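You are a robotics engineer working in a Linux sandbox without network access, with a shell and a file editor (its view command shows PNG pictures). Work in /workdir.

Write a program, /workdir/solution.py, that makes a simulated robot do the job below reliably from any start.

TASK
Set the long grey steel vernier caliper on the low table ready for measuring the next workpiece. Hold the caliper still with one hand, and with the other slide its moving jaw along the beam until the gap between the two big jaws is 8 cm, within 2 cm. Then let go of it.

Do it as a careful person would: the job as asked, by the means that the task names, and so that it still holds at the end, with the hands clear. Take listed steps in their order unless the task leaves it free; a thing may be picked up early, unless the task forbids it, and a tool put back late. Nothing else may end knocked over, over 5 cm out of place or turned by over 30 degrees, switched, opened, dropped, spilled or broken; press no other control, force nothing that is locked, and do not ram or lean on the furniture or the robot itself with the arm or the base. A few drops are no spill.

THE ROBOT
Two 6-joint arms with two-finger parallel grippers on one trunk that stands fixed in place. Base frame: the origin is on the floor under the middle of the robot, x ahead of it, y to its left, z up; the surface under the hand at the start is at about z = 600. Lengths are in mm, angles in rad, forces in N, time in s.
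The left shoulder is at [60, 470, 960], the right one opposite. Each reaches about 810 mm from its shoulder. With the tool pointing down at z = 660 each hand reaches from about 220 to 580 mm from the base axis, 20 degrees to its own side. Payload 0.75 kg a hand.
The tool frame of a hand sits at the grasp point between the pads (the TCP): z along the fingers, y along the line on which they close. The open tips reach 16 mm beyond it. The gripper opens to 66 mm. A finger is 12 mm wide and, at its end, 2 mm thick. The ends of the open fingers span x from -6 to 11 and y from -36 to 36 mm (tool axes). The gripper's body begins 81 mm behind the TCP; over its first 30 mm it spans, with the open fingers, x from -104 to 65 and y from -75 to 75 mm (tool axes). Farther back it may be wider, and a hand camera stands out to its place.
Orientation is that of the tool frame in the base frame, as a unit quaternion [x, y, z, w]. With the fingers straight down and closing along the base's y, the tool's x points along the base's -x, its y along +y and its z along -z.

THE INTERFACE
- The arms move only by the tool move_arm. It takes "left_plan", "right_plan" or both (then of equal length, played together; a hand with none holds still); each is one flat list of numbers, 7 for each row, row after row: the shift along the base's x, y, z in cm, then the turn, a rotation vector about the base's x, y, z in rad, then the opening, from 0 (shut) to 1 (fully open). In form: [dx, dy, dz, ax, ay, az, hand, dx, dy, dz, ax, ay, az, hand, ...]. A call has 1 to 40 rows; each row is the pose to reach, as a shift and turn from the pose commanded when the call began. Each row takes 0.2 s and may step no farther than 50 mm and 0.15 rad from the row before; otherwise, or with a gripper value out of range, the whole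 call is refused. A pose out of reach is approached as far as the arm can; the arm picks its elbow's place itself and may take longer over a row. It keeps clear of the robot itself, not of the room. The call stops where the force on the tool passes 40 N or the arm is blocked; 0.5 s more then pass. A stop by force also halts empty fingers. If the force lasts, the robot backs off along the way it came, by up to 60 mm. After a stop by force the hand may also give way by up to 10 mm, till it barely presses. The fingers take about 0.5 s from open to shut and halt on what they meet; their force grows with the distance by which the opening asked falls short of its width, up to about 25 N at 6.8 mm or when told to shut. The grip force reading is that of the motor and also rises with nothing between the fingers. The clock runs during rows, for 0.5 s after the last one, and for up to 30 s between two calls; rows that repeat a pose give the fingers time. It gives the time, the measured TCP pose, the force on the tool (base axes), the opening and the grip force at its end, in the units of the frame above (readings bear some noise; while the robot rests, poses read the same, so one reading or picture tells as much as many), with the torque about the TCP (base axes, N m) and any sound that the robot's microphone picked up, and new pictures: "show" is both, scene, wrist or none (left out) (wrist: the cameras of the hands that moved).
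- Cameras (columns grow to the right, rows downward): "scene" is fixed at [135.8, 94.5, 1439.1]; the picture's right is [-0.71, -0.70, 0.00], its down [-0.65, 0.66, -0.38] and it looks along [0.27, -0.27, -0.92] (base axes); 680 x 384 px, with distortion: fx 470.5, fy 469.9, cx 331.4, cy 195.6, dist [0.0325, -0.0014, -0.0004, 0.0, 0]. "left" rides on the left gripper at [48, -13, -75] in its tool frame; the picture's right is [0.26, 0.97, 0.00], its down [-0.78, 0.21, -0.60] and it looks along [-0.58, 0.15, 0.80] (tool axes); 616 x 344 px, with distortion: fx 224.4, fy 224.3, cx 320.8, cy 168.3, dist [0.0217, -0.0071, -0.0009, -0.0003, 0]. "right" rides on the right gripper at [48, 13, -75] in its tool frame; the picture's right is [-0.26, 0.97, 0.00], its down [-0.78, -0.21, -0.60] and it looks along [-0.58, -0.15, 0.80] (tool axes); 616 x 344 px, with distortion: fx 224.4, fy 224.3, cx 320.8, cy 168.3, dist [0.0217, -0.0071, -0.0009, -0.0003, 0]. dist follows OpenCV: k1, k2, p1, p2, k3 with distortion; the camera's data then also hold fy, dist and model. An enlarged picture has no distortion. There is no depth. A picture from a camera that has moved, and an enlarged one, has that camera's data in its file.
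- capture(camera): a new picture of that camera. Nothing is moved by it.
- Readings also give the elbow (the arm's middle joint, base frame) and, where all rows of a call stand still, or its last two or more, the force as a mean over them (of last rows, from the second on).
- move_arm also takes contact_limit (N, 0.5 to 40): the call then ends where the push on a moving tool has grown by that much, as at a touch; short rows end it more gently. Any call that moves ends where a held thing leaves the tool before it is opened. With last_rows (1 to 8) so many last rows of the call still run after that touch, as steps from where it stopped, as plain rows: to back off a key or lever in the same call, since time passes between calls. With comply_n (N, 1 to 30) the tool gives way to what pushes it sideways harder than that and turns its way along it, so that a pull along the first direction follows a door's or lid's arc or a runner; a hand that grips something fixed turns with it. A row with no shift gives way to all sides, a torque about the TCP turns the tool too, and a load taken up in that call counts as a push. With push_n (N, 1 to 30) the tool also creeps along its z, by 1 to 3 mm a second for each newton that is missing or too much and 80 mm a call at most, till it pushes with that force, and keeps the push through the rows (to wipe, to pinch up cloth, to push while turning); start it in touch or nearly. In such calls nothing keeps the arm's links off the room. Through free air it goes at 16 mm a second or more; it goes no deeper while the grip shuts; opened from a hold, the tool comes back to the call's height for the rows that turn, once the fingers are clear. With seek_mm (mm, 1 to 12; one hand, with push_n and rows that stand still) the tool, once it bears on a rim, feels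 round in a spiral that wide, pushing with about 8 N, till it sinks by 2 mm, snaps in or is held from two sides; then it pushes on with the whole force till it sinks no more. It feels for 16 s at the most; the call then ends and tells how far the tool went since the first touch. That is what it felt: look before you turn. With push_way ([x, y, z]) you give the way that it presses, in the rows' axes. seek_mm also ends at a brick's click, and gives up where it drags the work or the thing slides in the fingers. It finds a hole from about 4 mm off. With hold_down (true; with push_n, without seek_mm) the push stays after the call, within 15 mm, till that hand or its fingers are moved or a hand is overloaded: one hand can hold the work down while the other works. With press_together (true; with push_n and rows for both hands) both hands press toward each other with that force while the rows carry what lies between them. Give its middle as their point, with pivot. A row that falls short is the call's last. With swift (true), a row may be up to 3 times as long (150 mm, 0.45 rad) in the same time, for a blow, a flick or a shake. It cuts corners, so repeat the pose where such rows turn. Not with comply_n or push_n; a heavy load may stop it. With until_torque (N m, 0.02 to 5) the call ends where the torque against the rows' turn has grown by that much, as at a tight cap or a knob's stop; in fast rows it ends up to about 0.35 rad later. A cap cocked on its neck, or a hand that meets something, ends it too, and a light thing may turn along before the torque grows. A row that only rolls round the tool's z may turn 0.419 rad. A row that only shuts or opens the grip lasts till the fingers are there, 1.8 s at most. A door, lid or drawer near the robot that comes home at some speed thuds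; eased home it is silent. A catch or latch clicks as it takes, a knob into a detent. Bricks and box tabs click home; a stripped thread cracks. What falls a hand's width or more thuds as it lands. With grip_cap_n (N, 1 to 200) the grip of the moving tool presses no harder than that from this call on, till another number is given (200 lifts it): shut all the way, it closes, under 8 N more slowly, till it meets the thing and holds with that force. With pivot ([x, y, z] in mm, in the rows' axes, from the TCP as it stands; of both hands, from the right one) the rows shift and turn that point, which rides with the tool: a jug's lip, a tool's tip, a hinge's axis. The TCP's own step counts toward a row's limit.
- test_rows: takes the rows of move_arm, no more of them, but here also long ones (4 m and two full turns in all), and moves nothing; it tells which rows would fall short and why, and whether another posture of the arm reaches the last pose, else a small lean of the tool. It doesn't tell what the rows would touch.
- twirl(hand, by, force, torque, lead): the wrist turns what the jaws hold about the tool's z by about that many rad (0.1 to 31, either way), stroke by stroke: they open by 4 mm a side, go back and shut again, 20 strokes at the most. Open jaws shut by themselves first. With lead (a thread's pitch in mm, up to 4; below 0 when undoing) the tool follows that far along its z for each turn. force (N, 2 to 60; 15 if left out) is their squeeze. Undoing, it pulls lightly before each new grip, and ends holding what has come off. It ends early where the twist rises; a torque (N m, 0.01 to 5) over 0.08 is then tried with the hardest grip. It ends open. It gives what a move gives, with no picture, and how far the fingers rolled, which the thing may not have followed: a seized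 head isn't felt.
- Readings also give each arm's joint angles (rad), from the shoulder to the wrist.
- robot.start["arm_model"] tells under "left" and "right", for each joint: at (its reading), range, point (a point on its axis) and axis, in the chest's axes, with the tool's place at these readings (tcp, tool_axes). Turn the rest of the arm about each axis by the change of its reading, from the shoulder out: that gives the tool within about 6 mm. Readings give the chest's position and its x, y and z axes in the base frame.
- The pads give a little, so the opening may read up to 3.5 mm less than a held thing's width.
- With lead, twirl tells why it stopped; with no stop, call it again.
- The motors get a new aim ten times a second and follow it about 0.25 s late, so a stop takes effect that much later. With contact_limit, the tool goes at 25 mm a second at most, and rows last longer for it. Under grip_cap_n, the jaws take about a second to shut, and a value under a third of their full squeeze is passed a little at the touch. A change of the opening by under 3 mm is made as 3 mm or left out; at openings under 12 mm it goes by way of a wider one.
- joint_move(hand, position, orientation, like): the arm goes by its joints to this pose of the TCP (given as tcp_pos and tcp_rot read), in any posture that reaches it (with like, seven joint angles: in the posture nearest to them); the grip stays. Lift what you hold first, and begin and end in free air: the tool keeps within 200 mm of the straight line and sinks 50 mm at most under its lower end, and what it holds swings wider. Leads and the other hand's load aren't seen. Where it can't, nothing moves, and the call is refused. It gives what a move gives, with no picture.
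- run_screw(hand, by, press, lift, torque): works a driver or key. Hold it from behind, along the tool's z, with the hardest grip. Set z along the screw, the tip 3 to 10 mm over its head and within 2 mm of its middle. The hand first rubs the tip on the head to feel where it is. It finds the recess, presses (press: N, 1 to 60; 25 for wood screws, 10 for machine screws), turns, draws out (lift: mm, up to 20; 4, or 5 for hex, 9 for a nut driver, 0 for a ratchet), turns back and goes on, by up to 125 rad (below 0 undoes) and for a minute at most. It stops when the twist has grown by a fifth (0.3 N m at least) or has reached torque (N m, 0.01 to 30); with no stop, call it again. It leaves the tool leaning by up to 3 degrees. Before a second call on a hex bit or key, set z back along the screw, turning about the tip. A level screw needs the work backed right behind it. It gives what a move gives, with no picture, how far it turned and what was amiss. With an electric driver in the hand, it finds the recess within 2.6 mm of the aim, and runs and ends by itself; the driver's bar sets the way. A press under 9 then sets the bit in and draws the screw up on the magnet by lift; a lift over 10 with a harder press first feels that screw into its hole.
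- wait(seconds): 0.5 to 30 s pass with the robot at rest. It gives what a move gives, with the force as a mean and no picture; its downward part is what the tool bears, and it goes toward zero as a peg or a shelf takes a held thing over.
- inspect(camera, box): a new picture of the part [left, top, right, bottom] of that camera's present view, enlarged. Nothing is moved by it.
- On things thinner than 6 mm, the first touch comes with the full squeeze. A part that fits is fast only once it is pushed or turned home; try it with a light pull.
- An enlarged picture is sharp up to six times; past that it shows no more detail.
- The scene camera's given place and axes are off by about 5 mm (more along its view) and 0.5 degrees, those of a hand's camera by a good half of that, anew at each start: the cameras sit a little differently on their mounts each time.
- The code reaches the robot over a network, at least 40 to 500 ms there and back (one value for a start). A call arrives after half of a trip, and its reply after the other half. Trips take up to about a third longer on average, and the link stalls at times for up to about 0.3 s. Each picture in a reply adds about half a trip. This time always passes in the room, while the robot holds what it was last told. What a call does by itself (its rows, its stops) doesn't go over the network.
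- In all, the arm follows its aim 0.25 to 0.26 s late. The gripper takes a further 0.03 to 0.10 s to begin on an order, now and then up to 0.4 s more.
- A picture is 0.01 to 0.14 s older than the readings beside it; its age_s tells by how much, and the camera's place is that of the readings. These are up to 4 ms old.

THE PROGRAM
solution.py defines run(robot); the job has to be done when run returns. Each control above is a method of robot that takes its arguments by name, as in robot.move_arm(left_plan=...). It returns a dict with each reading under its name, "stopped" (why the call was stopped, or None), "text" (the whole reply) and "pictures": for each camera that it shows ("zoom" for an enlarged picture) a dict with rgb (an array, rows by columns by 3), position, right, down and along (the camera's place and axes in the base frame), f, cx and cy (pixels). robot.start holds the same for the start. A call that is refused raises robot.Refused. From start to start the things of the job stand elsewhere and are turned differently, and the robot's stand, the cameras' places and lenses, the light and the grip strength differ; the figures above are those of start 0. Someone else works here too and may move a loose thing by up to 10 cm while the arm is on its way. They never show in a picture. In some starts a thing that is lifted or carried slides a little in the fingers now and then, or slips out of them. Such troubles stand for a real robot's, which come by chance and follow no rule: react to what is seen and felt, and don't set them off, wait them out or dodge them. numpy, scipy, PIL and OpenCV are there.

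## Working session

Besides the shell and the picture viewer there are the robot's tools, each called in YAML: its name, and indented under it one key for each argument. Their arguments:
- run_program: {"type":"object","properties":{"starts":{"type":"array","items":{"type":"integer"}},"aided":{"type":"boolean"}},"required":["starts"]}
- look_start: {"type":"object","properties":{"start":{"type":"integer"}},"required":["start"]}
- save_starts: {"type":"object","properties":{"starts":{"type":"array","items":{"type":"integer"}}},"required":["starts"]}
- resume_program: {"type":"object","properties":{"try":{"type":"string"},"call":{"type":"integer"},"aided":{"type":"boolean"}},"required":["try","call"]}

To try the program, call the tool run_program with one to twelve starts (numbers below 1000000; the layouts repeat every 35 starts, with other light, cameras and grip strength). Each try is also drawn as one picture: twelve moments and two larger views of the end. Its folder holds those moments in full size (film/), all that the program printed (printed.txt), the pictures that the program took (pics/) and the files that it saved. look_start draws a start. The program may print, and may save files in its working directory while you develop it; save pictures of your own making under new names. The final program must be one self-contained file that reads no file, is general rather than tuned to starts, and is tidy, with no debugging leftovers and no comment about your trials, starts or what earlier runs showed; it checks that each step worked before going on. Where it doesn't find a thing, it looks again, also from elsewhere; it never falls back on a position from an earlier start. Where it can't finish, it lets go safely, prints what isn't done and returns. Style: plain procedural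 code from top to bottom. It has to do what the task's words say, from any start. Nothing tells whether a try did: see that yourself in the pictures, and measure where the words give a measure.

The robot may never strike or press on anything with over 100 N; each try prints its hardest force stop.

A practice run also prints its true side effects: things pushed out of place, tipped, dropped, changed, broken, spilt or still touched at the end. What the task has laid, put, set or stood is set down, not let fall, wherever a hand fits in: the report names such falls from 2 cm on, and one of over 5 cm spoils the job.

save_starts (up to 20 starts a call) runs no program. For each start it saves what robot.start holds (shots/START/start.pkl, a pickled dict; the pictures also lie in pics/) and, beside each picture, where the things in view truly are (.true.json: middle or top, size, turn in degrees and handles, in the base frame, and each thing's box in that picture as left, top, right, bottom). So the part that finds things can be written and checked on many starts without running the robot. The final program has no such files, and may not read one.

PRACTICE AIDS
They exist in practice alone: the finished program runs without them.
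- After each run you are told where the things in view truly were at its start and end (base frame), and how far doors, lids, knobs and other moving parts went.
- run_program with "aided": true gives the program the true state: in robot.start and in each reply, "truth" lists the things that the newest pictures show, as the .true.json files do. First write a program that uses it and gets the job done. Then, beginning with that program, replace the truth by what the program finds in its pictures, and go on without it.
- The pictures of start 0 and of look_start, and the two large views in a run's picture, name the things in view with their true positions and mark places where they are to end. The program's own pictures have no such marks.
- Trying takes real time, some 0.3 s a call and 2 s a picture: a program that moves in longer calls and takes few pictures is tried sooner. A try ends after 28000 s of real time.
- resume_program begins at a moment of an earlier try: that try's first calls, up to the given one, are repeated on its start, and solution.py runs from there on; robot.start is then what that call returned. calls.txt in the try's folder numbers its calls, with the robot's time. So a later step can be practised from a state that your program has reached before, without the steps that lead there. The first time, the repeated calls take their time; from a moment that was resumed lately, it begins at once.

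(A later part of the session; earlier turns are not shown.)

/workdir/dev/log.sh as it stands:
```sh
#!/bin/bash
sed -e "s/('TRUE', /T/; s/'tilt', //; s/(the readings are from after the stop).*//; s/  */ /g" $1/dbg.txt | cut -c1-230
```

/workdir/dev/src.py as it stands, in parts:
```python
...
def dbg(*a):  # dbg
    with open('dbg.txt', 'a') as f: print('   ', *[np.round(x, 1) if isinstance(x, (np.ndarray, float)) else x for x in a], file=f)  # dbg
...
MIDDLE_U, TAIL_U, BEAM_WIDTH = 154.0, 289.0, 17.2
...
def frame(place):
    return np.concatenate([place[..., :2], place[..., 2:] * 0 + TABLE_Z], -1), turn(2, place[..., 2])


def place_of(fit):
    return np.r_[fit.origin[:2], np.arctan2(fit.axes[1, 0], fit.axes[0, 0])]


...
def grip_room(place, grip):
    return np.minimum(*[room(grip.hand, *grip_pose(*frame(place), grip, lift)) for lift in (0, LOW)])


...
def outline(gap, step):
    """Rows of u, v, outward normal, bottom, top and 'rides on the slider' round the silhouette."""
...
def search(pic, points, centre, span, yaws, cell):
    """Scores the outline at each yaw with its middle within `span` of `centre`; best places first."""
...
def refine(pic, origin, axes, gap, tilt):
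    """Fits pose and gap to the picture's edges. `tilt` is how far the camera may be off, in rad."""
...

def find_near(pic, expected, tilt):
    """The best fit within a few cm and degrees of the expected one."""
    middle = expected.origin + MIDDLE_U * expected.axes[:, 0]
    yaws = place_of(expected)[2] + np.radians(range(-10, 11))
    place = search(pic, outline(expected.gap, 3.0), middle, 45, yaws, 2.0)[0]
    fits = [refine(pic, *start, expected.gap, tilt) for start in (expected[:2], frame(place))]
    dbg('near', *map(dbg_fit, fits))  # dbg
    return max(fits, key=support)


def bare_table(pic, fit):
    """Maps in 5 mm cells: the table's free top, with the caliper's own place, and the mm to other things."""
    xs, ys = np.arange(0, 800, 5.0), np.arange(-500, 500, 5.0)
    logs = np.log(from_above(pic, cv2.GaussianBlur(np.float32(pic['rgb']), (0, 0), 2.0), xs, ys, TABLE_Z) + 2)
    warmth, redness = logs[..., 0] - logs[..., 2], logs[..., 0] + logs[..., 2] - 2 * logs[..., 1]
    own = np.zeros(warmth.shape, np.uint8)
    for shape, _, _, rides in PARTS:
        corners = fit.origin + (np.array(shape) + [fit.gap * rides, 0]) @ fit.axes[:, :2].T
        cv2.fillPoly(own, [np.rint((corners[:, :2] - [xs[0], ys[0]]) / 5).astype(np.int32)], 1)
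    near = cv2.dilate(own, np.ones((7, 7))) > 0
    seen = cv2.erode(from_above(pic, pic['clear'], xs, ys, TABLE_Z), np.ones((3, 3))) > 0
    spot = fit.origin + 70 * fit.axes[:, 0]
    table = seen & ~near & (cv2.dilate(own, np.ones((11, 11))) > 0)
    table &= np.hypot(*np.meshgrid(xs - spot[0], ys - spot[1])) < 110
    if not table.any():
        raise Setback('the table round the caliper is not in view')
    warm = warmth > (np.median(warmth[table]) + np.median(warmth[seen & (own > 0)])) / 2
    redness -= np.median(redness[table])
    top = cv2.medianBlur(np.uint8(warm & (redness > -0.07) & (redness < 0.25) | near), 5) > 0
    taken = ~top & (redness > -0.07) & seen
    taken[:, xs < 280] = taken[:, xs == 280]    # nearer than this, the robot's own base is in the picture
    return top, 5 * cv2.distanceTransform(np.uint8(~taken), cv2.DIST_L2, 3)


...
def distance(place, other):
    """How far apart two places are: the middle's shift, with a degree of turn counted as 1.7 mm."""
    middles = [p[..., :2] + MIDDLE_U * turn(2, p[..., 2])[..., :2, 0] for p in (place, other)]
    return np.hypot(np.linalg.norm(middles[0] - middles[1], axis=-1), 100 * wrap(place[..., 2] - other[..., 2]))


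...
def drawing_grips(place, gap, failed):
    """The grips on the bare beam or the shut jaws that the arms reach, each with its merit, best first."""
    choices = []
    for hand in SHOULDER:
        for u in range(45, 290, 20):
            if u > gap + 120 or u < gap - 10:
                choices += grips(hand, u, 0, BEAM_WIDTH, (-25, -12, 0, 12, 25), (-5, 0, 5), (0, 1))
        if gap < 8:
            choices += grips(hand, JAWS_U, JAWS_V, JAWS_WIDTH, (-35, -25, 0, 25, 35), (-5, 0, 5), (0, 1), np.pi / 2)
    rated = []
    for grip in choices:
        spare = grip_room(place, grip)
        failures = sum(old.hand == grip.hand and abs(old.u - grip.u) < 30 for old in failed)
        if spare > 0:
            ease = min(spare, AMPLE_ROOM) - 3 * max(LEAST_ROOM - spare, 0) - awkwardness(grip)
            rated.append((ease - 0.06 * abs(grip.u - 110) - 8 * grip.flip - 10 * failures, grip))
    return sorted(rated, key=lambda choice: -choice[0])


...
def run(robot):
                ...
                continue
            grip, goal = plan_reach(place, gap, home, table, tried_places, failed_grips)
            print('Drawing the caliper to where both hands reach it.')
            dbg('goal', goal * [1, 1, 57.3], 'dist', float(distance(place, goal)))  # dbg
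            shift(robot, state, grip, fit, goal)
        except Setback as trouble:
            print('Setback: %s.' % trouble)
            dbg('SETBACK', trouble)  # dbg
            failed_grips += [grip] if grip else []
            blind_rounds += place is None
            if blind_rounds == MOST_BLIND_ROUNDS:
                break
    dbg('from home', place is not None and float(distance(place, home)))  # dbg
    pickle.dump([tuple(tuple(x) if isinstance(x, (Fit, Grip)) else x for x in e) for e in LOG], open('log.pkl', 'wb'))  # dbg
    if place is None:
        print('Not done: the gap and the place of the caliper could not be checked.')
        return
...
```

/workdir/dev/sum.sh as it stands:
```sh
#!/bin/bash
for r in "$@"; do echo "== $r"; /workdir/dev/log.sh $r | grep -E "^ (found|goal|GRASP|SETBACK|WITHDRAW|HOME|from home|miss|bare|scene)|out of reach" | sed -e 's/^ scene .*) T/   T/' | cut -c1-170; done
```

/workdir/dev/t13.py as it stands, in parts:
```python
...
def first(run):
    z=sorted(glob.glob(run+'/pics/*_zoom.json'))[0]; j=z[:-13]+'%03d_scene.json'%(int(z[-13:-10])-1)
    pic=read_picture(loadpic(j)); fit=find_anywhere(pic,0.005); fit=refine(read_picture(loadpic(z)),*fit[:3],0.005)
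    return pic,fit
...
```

```bash
cd /workdir/dev; python3 - <<'EOF'
s=open('src.py').read()
a=s.index('def find_near'); b=s.index('def bare_table')
s=s[:a]+'''def find_near(pic, expected, tilt):
    """The best fit within a few cm and degrees of the expected one; the camera may be pitched off its reading."""
    middle = expected.origin + MIDDLE_U * expected.axes[:, 0]
    yaws = place_of(expected)[2] + np.radians(range(-13, 14))
    points, eye = outline(expected.gap, 3.0), pic['position']
    fits = [refine(pic, *expected[:3], tilt)]
    for pitch in tilt * np.array([0, -1, 1, -2, 2]):
        t = Rotation.from_rotvec(pitch * expected.axes[:, 1]).as_matrix()
        pitched = dict(pic, **{axis: t @ pic[axis] for axis in ('right', 'down', 'along')})
        origin, axes = frame(search(pitched, points, middle, 45, yaws, 2.0)[0])
        fits.append(refine(pic, eye + t.T @ (origin - eye), t.T @ axes, expected.gap, tilt))
        if max(fits, key=support).match > 0.75:
            break
    dbg('near', *map(dbg_fit, fits))  # dbg
    return max(fits, key=support)


'''+s[b:]
open('src.py','w').write(s)
EOF
time python3 t16.py; rm -f dbg.txt
```

```text
250 mean time 0.21859405326843262
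039_start80/007_right r245/0/0/-5 old 0.74/242 new 0.74/238 d [ 0. -0. -0.] vs exp [45. -2.  3.] [165.  -8.   2.]
039_start80/150_right r265/0/0/0 old 0.71/321 new 0.71/321 d [-0. -0.  0.] vs exp [11. -4.  4.] [-103.   -1.   -1.]
039_start83/022_left l245/0/0/0 old 0.68/183 new 0.67/195 d [-0.  0.  0.] vs exp [ -5. -21.  -1.] [128.  -0.   1.]
039_start87/007_left l245/0/0/0 old 0.71/245 new 0.72/249 d [ 0. -0.  0.] vs exp [-6. -8.  2.] [152.   1.  -1.]
039_start89/007_left l205/0/0/0 old 0.75/250 new 0.75/246 d [ 0. -0. -0.] vs exp [ 1. -9.  0.] [150.   3.  -0.]
040_start110/007_left l205/0/12/0 old 0.67/249 new 0.77/278 d [-1. 15.  3.] vs exp [-1. -5.  7.] [93.  0.  4.]
040_start110/024_left l289/0/0/7f old 0.66/49 new 0.78/61 d [-3.  2. -7.] vs exp [-14.  -7.  -7.] [117.   1.   8.]
040_start116/148_left l125/0/0/0 old 0.70/175 new 0.86/208 d [-2. -5.  9.] vs exp [-1. -1. 11.] [-107.   -2.   -4.]
040_start116/224_left l165/0/-12/0 old 0.73/239 new 0.80/256 d [-1. -3.  3.] vs exp [ 4.  7. 13.] [-105.   -2.   -5.]
040_start116/299_left l94/0/-30/-4 old 0.90/260 new 0.90/259 d [ 0.  0. -5.] vs exp [ 8. 10.  1.] [-85.  -3.   3.]
040_start116/434_left l205/0/0/5 old 0.71/303 new 0.71/305 d [0. 0. 0.] vs exp [-2.  4. 11.] [-139.   -2.   -4.]
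040_start120/007_left l145/0/12/0 old 0.90/232 new 0.88/212 d [ 3. -1. -2.] vs exp [-1.  7. -1.] [163.  -3.   1.]
040_start121/007_left l265/0/12/0 old 0.62/253 new 0.62/250 d [ 0. -1.  0.] vs exp [-6.  8.  1.] [93.  2. -1.]
040_start123/022_left l285/0/0/0 old 0.68/291 new 0.69/294 d [ 0. -1. -6.] vs exp [-6. 10. -3.] [90.  2.  0.]
041_start116/152_left l205/0/-12/0 old 0.71/317 new 0.78/345 d [-1. -3.  4.] vs exp [ 2.  2. 15.] [-105.   -2.   -4.]
041_start142/048_right r165/0/-12/0 old 0.68/159 new 0.76/154 d [-16.   4.   5.] vs exp [36. 19.  5.] [165.   0.   2.]
041_start150/007_left l185/0/12/5 old 0.75/167 new 0.73/179 d [-0.  0.  0.] vs exp [-8. -2.  1.] [156.  -4.  -2.]
043_start23/071_left l225/0/0/0 old 0.74/290 new 0.75/290 d [0. 6. 3.] vs exp [ 4. -6.  3.] [83.  1.  1.]
043_start29/007_left l165/0/12/0 old 0.61/196 new 0.61/198 d [ 0.  0. -0.] vs exp [ 1. -7.  4.] [83.  1. -1.]
043_start29/245_left l205/0/0/0 old 0.72/337 new 0.72/339 d [-0.  0.  0.] vs exp [ 2. -8.  1.] [97. -1. -0.]
044_start45/008_right r205/0/12/-5 old 0.71/147 new 0.71/146 d [ 0. -0. -0.] vs exp [7. 6. 1.] [165.   0.   0.]
044_start45/149_right r205/0/12/-5 old 0.75/248 new 0.75/246 d [-0. -0.  0.] vs exp [-1.  0.  1.] [-116.   -4.   -0.]
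044_start55/081_right r289/0/10/0f old 0.00/0 new 0.00/0 d [0. 0. 0.] vs exp [-0.  0. -0.] [-94.  -0.  -0.]
044_start55/138_right r289/0/20/7 old 0.64/256 new 0.64/256 d [ 0. -0.  0.] vs exp [ 3. 11. -3.] [-85.   1.   1.]
044_start57/008_left l265/0/0/0 old 0.70/286 new 0.70/286 d [ 0. -0.  0.] vs exp [16. 18.  0.] [62.  3. -2.]
044_start59/007_left l245/0/0/-5 old 0.53/182 new 0.71/239 d [2. 4. 2.] vs exp [ 1.  3. -6.] [57. -1. -5.]
044_start59/022_left l205/0/12/-5 old 0.46/97 new 0.66/164 d [-29. -47.  -8.] vs exp [ -8.  -7. -14.] [57. -3. -5.]
044_start59/029_left l285/0/0/-5 old 0.48/167 new 0.71/240 d [0. 3. 8.] vs exp [-1. -3. -4.] [57. -2. -5.]
044_start59/036_left l245/0/0/-5 old 0.57/185 new 0.73/247 d [-4. -8. -5.] vs exp [ -5. -11. -13.] [57. -2. -5.]
044_start59/051_left l165/0/12/-5 old 0.42/83 new 0.78/173 d [-17. -30.  -3.] vs exp [-1.  6. -1.] [57. -2. -7.]
044_start59/058_left l205/0/12/-5 old 0.45/95 new 0.64/159 d [-27. -49. -18.] vs exp [ -8.  -8. -15.] [57. -3. -6.]
044_start59/064_left l285/0/0/-5 old 0.52/171 new 0.71/240 d [1. 2. 5.] vs exp [-1. -2. -5.] [57. -2. -5.]
044_start63/009_left l289/0/30/0f old 0.72/81 new 0.71/82 d [-0.  0. -1.] vs exp [ 5. -7. -1.] [76.  1. -2.]
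real	0m31.868s
user	0m55.928s
sys	0m2.439s
```

```bash
cd /workdir/dev; python3 - <<'EOF'
s=open('src.py').read()
def rep(a,b):
    global s
    assert s.count(a)==1,(a,s.count(a))
    s=s.replace(a,b)
rep('''    """The grips on the bare beam or the shut jaws that the arms reach, each with its merit, best first."""
''','''    """The grips on the bare beam or the shut jaws that the arms reach, each with its merit, best first.

    `failed` lists (place, grip) of earlier setbacks: like grips lose merit, and three in this very place rule them out.
    """
''')
rep('''    rated = []
    for grip in choices:
        spare = grip_room(place, grip)
        failures = sum(old.hand == grip.hand and abs(old.u - grip.u) < 30 for old in failed)
        if spare > 0:
''','''    rated, failed = [], [(distance(place, where) < 5, old) for where, old in failed]
    for grip in choices:
        spare = grip_room(place, grip)
        failures = [here for here, old in failed if old.hand == grip.hand and abs(old.u - grip.u) < 30]
        if spare > 0 and sum(failures) < 3:
''')
rep("- 10 * failures, grip))","- 10 * len(failures), grip))")
rep("failed_grips += [grip] if grip else []","failed_grips += [(place, grip)] if grip else []")
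open('src.py','w').write(s)
EOF
cp src.py ../solution.py; grep -v '# dbg' src.py | awk 'length>120'
```

```text
(no output)
```

run_program:
  starts: [59,55,210,211,212,213,214,215,216,217,218,219]
  aided: true

```text
start 59: the program ran to its end; ended at 284 s after 182 calls; force stops 0; side effects: none; picture: runs/045_start59/film.png
truly, at the start (base frame, mm): long vernier caliper middle [438.0, 54.0, 604.0], turned 65.0 degrees; long vernier caliper slider middle [393.0, -40.0, 603.0], slid to 2.0 (shut 0.0, open 200.0); dark steel plate middle [545.0, -363.0, 603.0], turned 90.0 degrees; long vernier caliper lock screw middle [360.0, -17.0, 605.0], turned to 0.0 degrees (shut 0.0, open 90.0); pipe wrench middle [780.0, 55.0, 615.0], turned 176.0 degrees
truly, at the end (base frame, mm): long vernier caliper middle [444.0, 56.0, 604.0], turned 65.0 degrees; long vernier caliper slider middle [431.0, 31.0, 603.0], slid to 79.3 (shut 0.0, open 200.0); dark steel plate middle [545.0, -363.0, 603.0], turned 90.0 degrees; long vernier caliper lock screw middle [399.0, 55.0, 605.0], turned to 0.0 degrees (shut 0.0, open 90.0)
truly, parts that move: long vernier caliper slider slides from 0 (shut) to 200 (open) mm: 2 at the start, 2 to 79.4 on the way, 79.3 at the end; long vernier caliper lock screw turns from 0 (shut) to 90 (open) degrees: 0 at the start, 0 to 0 on the way, 0 at the end
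Drawing the caliper to where both hands reach it.
Setback: the caliper is not where it was seen.
Drawing the caliper to where both hands reach it.
Holding the beam and sliding the jaw from a gap of 6 mm.
Putting the caliper back in its place.
The gap is 79 mm and the hands are clear.

start 55: the program ran to its end; ended at 402 s after 243 calls; force stops 0; side effects: none; picture: runs/045_start55/film.png
truly, at the start (base frame, mm): long vernier caliper middle [482.0, 91.0, 604.0], turned 44.0 degrees; long vernier caliper slider middle [405.0, 20.0, 603.0], slid to 2.0 (shut 0.0, open 200.0); long vernier caliper lock screw middle [384.0, 53.0, 605.0], turned to 0.0 degrees (shut 0.0, open 90.0); dark steel plate middle [595.0, -313.0, 603.0], turned 90.0 degrees; pipe wrench middle [830.0, 105.0, 615.0], turned 176.0 degrees
truly, at the end (base frame, mm): long vernier caliper middle [486.0, 104.0, 604.0], turned 38.0 degrees; long vernier caliper slider middle [461.0, 87.0, 603.0], slid to 77.0 (shut 0.0, open 200.0); dark steel plate middle [595.0, -313.0, 603.0], turned 90.0 degrees; long vernier caliper lock screw middle [443.0, 123.0, 605.0], turned to 0.0 degrees (shut 0.0, open 90.0)
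truly, parts that move: long vernier caliper slider slides from 0 (shut) to 200 (open) mm: 2 at the start, -0 to 77 on the way, 77 at the end; long vernier caliper lock screw turns from 0 (shut) to 90 (open) degrees: 0 at the start, 0 to 0 on the way, 0 at the end
Drawing the caliper to where both hands reach it.
Setback: a move was stopped: stopped in row 3 (left hand): the held thing left the tool; the commanded pose is now the measured one.
Drawing the caliper to where both hands reach it.
Holding the beam and sliding the jaw from a gap of 1 mm.
Putting the caliper back in its place.
Putting the caliper back in its place.
Setback: the caliper is out of reach.
Putting the caliper back in its place.
Setback: the caliper is out of reach.
Putting the caliper back in its place.
Setback: the caliper is out of reach.
The gap is 78 mm and the hands are clear.

start 210: the program ran to its end; ended at 306 s after 211 calls; force stops 0; side effects: none; picture: runs/045_start210/film.png
truly, at the start (base frame, mm): long vernier caliper middle [408.0, -29.0, 604.0], turned 20.0 degrees; long vernier caliper slider middle [308.0, -63.0, 603.0], slid to 2.0 (shut 0.0, open 200.0); dark steel plate middle [545.0, -413.0, 603.0], turned 90.0 degrees; long vernier caliper lock screw middle [303.0, -23.0, 605.0], turned to 0.0 degrees (shut 0.0, open 90.0); pipe wrench middle [780.0, 5.0, 615.0], turned 176.0 degrees
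truly, at the end (base frame, mm): long vernier caliper middle [408.0, -32.0, 604.0], turned 19.0 degrees; long vernier caliper slider middle [380.0, -40.0, 603.0], slid to 77.9 (shut 0.0, open 200.0); dark steel plate middle [545.0, -413.0, 603.0], turned 90.0 degrees; long vernier caliper lock screw middle [374.0, 0.0, 605.0], turned to 0.0 degrees (shut 0.0, open 90.0)
truly, parts that move: long vernier caliper slider slides from 0 (shut) to 200 (open) mm: 2 at the start, -0 to 77.9 on the way, 77.9 at the end; long vernier caliper lock screw turns from 0 (shut) to 90 (open) degrees: 0 at the start, 0 to 0 on the way, 0 at the end
Drawing the caliper to where both hands reach it.
Holding the beam and sliding the jaw from a gap of 3 mm.
Putting the caliper back in its place.
Setback: a grip was lost.
Putting the caliper back in its place.
The gap is 79 mm and the hands are clear.

start 211: the program ran to its end; ended at 300 s after 210 calls; force stops 0; side effects: none; picture: runs/045_start211/film.png
truly, at the start (base frame, mm): long vernier caliper middle [256.0, 9.0, 604.0], turned 96.0 degrees; long vernier caliper slider middle [265.0, -95.0, 603.0], slid to 2.0 (shut 0.0, open 200.0); dark steel plate middle [545.0, -413.0, 603.0], turned 90.0 degrees; long vernier caliper lock screw middle [225.0, -92.0, 605.0], turned to 0.0 degrees (shut 0.0, open 90.0); pipe wrench middle [780.0, 5.0, 615.0], turned 176.0 degrees
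truly, at the end (base frame, mm): long vernier caliper middle [254.0, 11.0, 604.0], turned 96.0 degrees; long vernier caliper slider middle [254.0, -12.0, 603.0], slid to 83.6 (shut 0.0, open 200.0); dark steel plate middle [545.0, -413.0, 603.0], turned 90.0 degrees
truly, parts that move: long vernier caliper slider slides from 0 (shut) to 200 (open) mm: 2 at the start, -0 to 83.6 on the way, 83.6 at the end; long vernier caliper lock screw turns from 0 (shut) to 90 (open) degrees: 0 at the start, 0 to 0 on the way, 0 at the end
Drawing the caliper to where both hands reach it.
Holding the beam and sliding the jaw from a gap of 3 mm.
Putting the caliper back in its place.
Setback: a move was stopped: stopped in row 4 (right hand): the held thing left the tool; the commanded pose is now the measured one.
Putting the caliper back in its place.
The gap is 84 mm and the hands are clear.

start 212: the program ran to its end; ended at 272 s after 189 calls; force stops 0; side effects: none; picture: runs/045_start212/film.png
truly, at the start (base frame, mm): long vernier caliper middle [303.0, -120.0, 604.0], turned 176.0 degrees; long vernier caliper slider middle [407.0, -130.0, 603.0], slid to 2.0 (shut 0.0, open 200.0); dark steel plate middle [545.0, -413.0, 603.0], turned 90.0 degrees; long vernier caliper lock screw middle [396.0, -169.0, 605.0], turned to 0.0 degrees (shut 0.0, open 90.0)
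truly, at the end (base frame, mm): long vernier caliper middle [304.0, -118.0, 604.0], turned 177.0 degrees; long vernier caliper slider middle [333.0, -121.0, 603.0], slid to 77.8 (shut 0.0, open 200.0); dark steel plate middle [545.0, -413.0, 603.0], turned 90.0 degrees; long vernier caliper lock screw middle [323.0, -160.0, 605.0], turned to 0.0 degrees (shut 0.0, open 90.0)
truly, parts that move: long vernier caliper slider slides from 0 (shut) to 200 (open) mm: 2 at the start, 1.5 to 77.9 on the way, 77.8 at the end; long vernier caliper lock screw turns from 0 (shut) to 90 (open) degrees: 0 at the start, 0 to 0 on the way, 0 at the end
Drawing the caliper to where both hands reach it.
Holding the beam and sliding the jaw from a gap of 4 mm.
Putting the caliper back in its place.
The gap is 78 mm and the hands are clear.

start 213: the program ran to its end; ended at 328 s after 183 calls; force stops 0; side effects: none; picture: runs/045_start213/film.png
truly, at the start (base frame, mm): long vernier caliper middle [280.0, 67.0, 604.0], turned 122.0 degrees; long vernier caliper slider middle [334.0, -23.0, 603.0], slid to 2.0 (shut 0.0, open 200.0); long vernier caliper lock screw middle [297.0, -37.0, 605.0], turned to 0.0 degrees (shut 0.0, open 90.0); dark steel plate middle [545.0, -363.0, 603.0], turned 90.0 degrees; pipe wrench middle [780.0, 55.0, 615.0], turned 176.0 degrees
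truly, at the end (base frame, mm): long vernier caliper middle [266.0, 49.0, 604.0], turned 127.0 degrees; long vernier caliper slider middle [281.0, 26.0, 603.0], slid to 79.3 (shut 0.0, open 200.0); dark steel plate middle [545.0, -363.0, 603.0], turned 90.0 degrees
truly, parts that move: long vernier caliper slider slides from 0 (shut) to 200 (open) mm: 2 at the start, -0 to 79.4 on the way, 79.3 at the end; long vernier caliper lock screw turns from 0 (shut) to 90 (open) degrees: 0 at the start, 0 to 0 on the way, 0 at the end
Drawing the caliper to where both hands reach it.
Holding the beam and sliding the jaw from a gap of 1 mm.
Putting the caliper back in its place.
The gap is 81 mm and the hands are clear.

start 214: the program ran to its end; ended at 288 s after 168 calls; force stops 0; side effects: none; picture: runs/045_start214/film.png
truly, at the start (base frame, mm): long vernier caliper middle [315.0, 42.0, 604.0], turned 115.0 degrees; long vernier caliper slider middle [358.0, -54.0, 603.0], slid to 2.0 (shut 0.0, open 200.0); dark steel plate middle [595.0, -363.0, 603.0], turned 90.0 degrees; long vernier caliper lock screw middle [319.0, -64.0, 605.0], turned to 0.0 degrees (shut 0.0, open 90.0); pipe wrench middle [830.0, 55.0, 615.0], turned 176.0 degrees
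truly, at the end (base frame, mm): long vernier caliper middle [314.0, 42.0, 604.0], turned 115.0 degrees; long vernier caliper slider middle [325.0, 15.0, 604.0], slid to 78.1 (shut 0.0, open 200.0); dark steel plate middle [595.0, -363.0, 603.0], turned 90.0 degrees; long vernier caliper lock screw middle [286.0, 6.0, 605.0], turned to 0.0 degrees (shut 0.0, open 90.0)
truly, parts that move: long vernier caliper slider slides from 0 (shut) to 200 (open) mm: 2 at the start, 0.9 to 78.1 on the way, 78.1 at the end; long vernier caliper lock screw turns from 0 (shut) to 90 (open) degrees: 0 at the start, 0 to 0 on the way, 0 at the end
Drawing the caliper to where both hands reach it.
Setback: the caliper is not where it was seen.
Drawing the caliper to where both hands reach it.
Holding the beam and sliding the jaw from a gap of 2 mm.
Putting the caliper back in its place.
The gap is 79 mm and the hands are clear.

start 215: the program ran to its end; ended at 224 s after 158 calls; force stops 0; side effects: none; picture: runs/045_start215/film.png
truly, at the start (base frame, mm): long vernier caliper middle [392.0, 26.0, 604.0], turned 88.0 degrees; long vernier caliper slider middle [387.0, -79.0, 603.0], slid to 2.0 (shut 0.0, open 200.0); dark steel plate middle [595.0, -413.0, 603.0], turned 90.0 degrees; long vernier caliper lock screw middle [348.0, -70.0, 605.0], turned to 0.0 degrees (shut 0.0, open 90.0); pipe wrench middle [830.0, 5.0, 615.0], turned 176.0 degrees
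truly, at the end (base frame, mm): long vernier caliper middle [397.0, 26.0, 604.0], turned 89.0 degrees; long vernier caliper slider middle [395.0, -5.0, 603.0], slid to 75.4 (shut 0.0, open 200.0); dark steel plate middle [595.0, -413.0, 603.0], turned 90.0 degrees; long vernier caliper lock screw middle [356.0, 3.0, 605.0], turned to 0.0 degrees (shut 0.0, open 90.0)
truly, parts that move: long vernier caliper slider slides from 0 (shut) to 200 (open) mm: 2 at the start, 1.4 to 75.4 on the way, 75.4 at the end; long vernier caliper lock screw turns from 0 (shut) to 90 (open) degrees: 0 at the start, 0 to 0 on the way, 0 at the end
Drawing the caliper to where both hands reach it.
Holding the beam and sliding the jaw from a gap of 3 mm.
Putting the caliper back in its place.
The gap is 76 mm and the hands are clear.

start 216: the program ran to its end; ended at 248 s after 160 calls; force stops 0; side effects: none; picture: runs/045_start216/film.png
truly, at the start (base frame, mm): long vernier caliper middle [291.0, 28.0, 604.0], turned 139.0 degrees; long vernier caliper slider middle [369.0, -43.0, 603.0], slid to 2.0 (shut 0.0, open 200.0); long vernier caliper lock screw middle [337.0, -67.0, 605.0], turned to 0.0 degrees (shut 0.0, open 90.0); dark steel plate middle [545.0, -413.0, 603.0], turned 90.0 degrees; pipe wrench middle [780.0, 5.0, 615.0], turned 176.0 degrees
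truly, at the end (base frame, mm): long vernier caliper middle [294.0, 29.0, 604.0], turned 138.0 degrees; long vernier caliper slider middle [312.0, 10.0, 604.0], slid to 80.4 (shut 0.0, open 200.0); dark steel plate middle [545.0, -413.0, 603.0], turned 90.0 degrees; long vernier caliper lock screw middle [280.0, -14.0, 605.0], turned to 0.0 degrees (shut 0.0, open 90.0)
truly, parts that move: long vernier caliper slider slides from 0 (shut) to 200 (open) mm: 2 at the start, 1.5 to 80.4 on the way, 80.4 at the end; long vernier caliper lock screw turns from 0 (shut) to 90 (open) degrees: 0 at the start, 0 to 0 on the way, 0 at the end
Drawing the caliper to where both hands reach it.
Holding the beam and sliding the jaw from a gap of 3 mm.
Putting the caliper back in its place.
The gap is 82 mm and the hands are clear.

start 217: the program ran to its end; ended at 258 s after 173 calls; force stops 0; side effects: none; picture: runs/045_start217/film.png
truly, at the start (base frame, mm): long vernier caliper middle [297.0, -10.0, 604.0], turned 157.0 degrees; long vernier caliper slider middle [392.0, -53.0, 603.0], slid to 2.0 (shut 0.0, open 200.0); long vernier caliper lock screw middle [370.0, -86.0, 605.0], turned to 0.0 degrees (shut 0.0, open 90.0); dark steel plate middle [545.0, -363.0, 603.0], turned 90.0 degrees; pipe wrench middle [780.0, 55.0, 615.0], turned 176.0 degrees
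truly, at the end (base frame, mm): long vernier caliper middle [301.0, -10.0, 604.0], turned 156.0 degrees; long vernier caliper slider middle [329.0, -24.0, 603.0], slid to 75.6 (shut 0.0, open 200.0); dark steel plate middle [545.0, -363.0, 603.0], turned 90.0 degrees; long vernier caliper lock screw middle [305.0, -57.0, 605.0], turned to 0.0 degrees (shut 0.0, open 90.0)
truly, parts that move: long vernier caliper slider slides from 0 (shut) to 200 (open) mm: 2 at the start, 0.5 to 76.8 on the way, 75.6 at the end; long vernier caliper lock screw turns from 0 (shut) to 90 (open) degrees: 0 at the start, 0 to 0 on the way, 0 at the end
Drawing the caliper to where both hands reach it.
Holding the beam and sliding the jaw from a gap of 2 mm.
Putting the caliper back in its place.
The gap is 76 mm and the hands are clear.

start 218: the program ran to its end; ended at 282 s after 189 calls; force stops 0; side effects: none; picture: runs/045_start218/film.png
truly, at the start (base frame, mm): long vernier caliper middle [341.0, -127.0, 604.0], turned -177.0 degrees; long vernier caliper slider middle [445.0, -123.0, 603.0], slid to 2.0 (shut 0.0, open 200.0); dark steel plate middle [595.0, -413.0, 603.0], turned 90.0 degrees; long vernier caliper lock screw middle [439.0, -162.0, 605.0], turned to 0.0 degrees (shut 0.0, open 90.0)
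truly, at the end (base frame, mm): long vernier caliper middle [334.0, -122.0, 604.0], turned -178.0 degrees; long vernier caliper slider middle [361.0, -123.0, 603.0], slid to 79.9 (shut 0.0, open 200.0); dark steel plate middle [595.0, -413.0, 603.0], turned 90.0 degrees; long vernier caliper lock screw middle [355.0, -162.0, 605.0], turned to 0.0 degrees (shut 0.0, open 90.0)
truly, parts that move: long vernier caliper slider slides from 0 (shut) to 200 (open) mm: 2 at the start, 1.9 to 80 on the way, 79.9 at the end; long vernier caliper lock screw turns from 0 (shut) to 90 (open) degrees: 0 at the start, 0 to 0 on the way, 0 at the end
Drawing the caliper to where both hands reach it.
Holding the beam and sliding the jaw from a gap of 2 mm.
Putting the caliper back in its place.
Setback: the caliper is not where it was seen.
Putting the caliper back in its place.
The gap is 81 mm and the hands are clear.

start 219: the program ran to its end; ended at 241 s after 155 calls; force stops 0; side effects: none; picture: runs/045_start219/film.png
truly, at the start (base frame, mm): long vernier caliper middle [378.0, 73.0, 604.0], turned 85.0 degrees; long vernier caliper slider middle [367.0, -32.0, 603.0], slid to 2.0 (shut 0.0, open 200.0); dark steel plate middle [545.0, -363.0, 603.0], turned 90.0 degrees; long vernier caliper lock screw middle [328.0, -20.0, 605.0], turned to 0.0 degrees (shut 0.0, open 90.0); pipe wrench middle [780.0, 55.0, 615.0], turned 176.0 degrees
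truly, at the end (base frame, mm): long vernier caliper middle [382.0, 67.0, 604.0], turned 85.0 degrees; long vernier caliper slider middle [378.0, 41.0, 603.0], slid to 79.7 (shut 0.0, open 200.0); dark steel plate middle [545.0, -363.0, 603.0], turned 90.0 degrees; long vernier caliper lock screw middle [339.0, 52.0, 605.0], turned to 0.0 degrees (shut 0.0, open 90.0)
truly, parts that move: long vernier caliper slider slides from 0 (shut) to 200 (open) mm: 2 at the start, 1.4 to 79.7 on the way, 79.7 at the end; long vernier caliper lock screw turns from 0 (shut) to 90 (open) degrees: 0 at the start, 0 to 0 on the way, 0 at the end
Drawing the caliper to where both hands reach it.
Holding the beam and sliding the jaw from a gap of 1 mm.
Putting the caliper back in its place.
The gap is 80 mm and the hands are clear.
```

```bash
cd /workdir; dev/sum.sh runs/045_start213 runs/045_start59 | head -70
```

```text
== runs/045_start213
   T[345.0, -74.0], 122.0, 0, [600.0, 607.0], 2.0)
 found ([343.4, -80.5, 600.3], [122.0, 0.0, -0.0], 'gap 2.8 match 0.89 n 380 jaws 1.00')
 goal [389.6 156.6 252. ] dist 243.9
 GRASP left 125 [0. 0. 5.] 0
 bare 0
 miss [ 1.2 -0.6 1.2] [-0.3 -0.2 0.1] friction 11.4
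   T[396.0, 162.0], -108.0, 0, [600.0, 607.0], -0.0)
 found ([394.1, 160.2, 602.0], [-107.7, 0.0, 0.0], 'gap 1.1 match 0.96 n 408 jaws 0.97')
 GRASP right 289.0 [ 0. 0. -7.] 1
 bare 0
 miss [-0.4 -0.8 2.7] [ 0.1 0. -0.5] friction 9.7
 GRASP left 92.7 [ 0. -30. 4.] 0
 miss [-1. -1.5 -1.4] [-0.3 -0.1 0.5] friction 13.5
   T[392.0, 163.0], -107.0, 0, [600.0, 607.0], 79.1)
 found ([392.4, 159.4, 602.8], [-107.4, -0.0, 0.0], 'gap 80.8 match 0.96 n 501 jaws 0.98')
 goal [ 346.6 -81.2 -232.1] dist 238.9 left 17.6
 GRASP left 65 [ 0. 12. 5.] 0
 bare 0
 miss [-1.5 -1.2 1.9] [-0.3 0.3 -0.3] friction 11.7
   T[343.0, -86.0], 127.0, 0, [600.0, 607.0], 79.3)
 found ([342.9, -91.5, 601.4], [127.5, 0.0, 0.0], 'gap 81.0 match 0.86 n 451 jaws 1.00')
 from home 25.2
== runs/045_start59
   T[355.0, -77.0], 65.0, 0, [600.0, 607.0], 2.0)
 found ([358.2, -81.5, 596.9], [65.4, 0.1, -0.0], 'gap 2.7 match 0.96 n 411 jaws 0.98')
 goal [ 326.8 -134.9 95.4] dist 128.2
 GRASP left 245 [ 0. 0. -5.] 0
 SETBACK the caliper is not where it was seen
   T[337.0, -126.0], 76.0, 0, [600.0, 607.0], 5.6)
 found ([338.7, -129.3, 597.0], [76.0, 0.0, -0.0], 'gap 5.6 match 0.95 n 482 jaws 1.00')
 goal [ 342.1 -143. 96. ] dist 61.8
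 GRASP left 205 [ 0. 12. 0.] 0
 bare 0
 miss [ 2.2 -0.2 9.3] [ 0.4 -0.2 0.1] friction 10.4
   T[349.0, -140.0], 97.0, 0, [600.0, 607.0], 5.8)
 found ([350.6, -143.5, 599.4], [97.1, 0.0, -0.0], 'gap 5.7 match 0.96 n 484 jaws 0.99')
 GRASP left 289.0 [0. 0. 0.] 1
 bare 0
 miss [ 1.2 -0.2 2.7] [ 0.4 -0.3 -0.7] friction 11.5
 GRASP right 97.3 [ 0. -30. 0.] 0
 miss [-1.2 -0.9 -7.3] [-1. -0.1 0.3] friction 11.9
   T[357.0, -138.0], 98.0, 0, [600.0, 607.0], 79.2)
 found ([359.1, -141.4, 600.0], [98.0, -0.0, -0.0], 'gap 79.0 match 0.98 n 510 jaws 1.00')
 goal [358.2 -81.5 65.4] dist 112.7 left 0.0
 GRASP right 45 [ 0. -12. 5.] 0
 bare 0
 miss [-0.7 -0.7 -1.5] [ 0.5 0.1 -0.5] friction 13.0
   T[361.0, -75.0], 65.0, 0, [600.0, 607.0], 79.3)
 found ([363.6, -79.4, 598.4], [65.2, 0.1, -0.1], 'gap 79.4 match 0.97 n 509 jaws 1.00')
 from home 6.0
```

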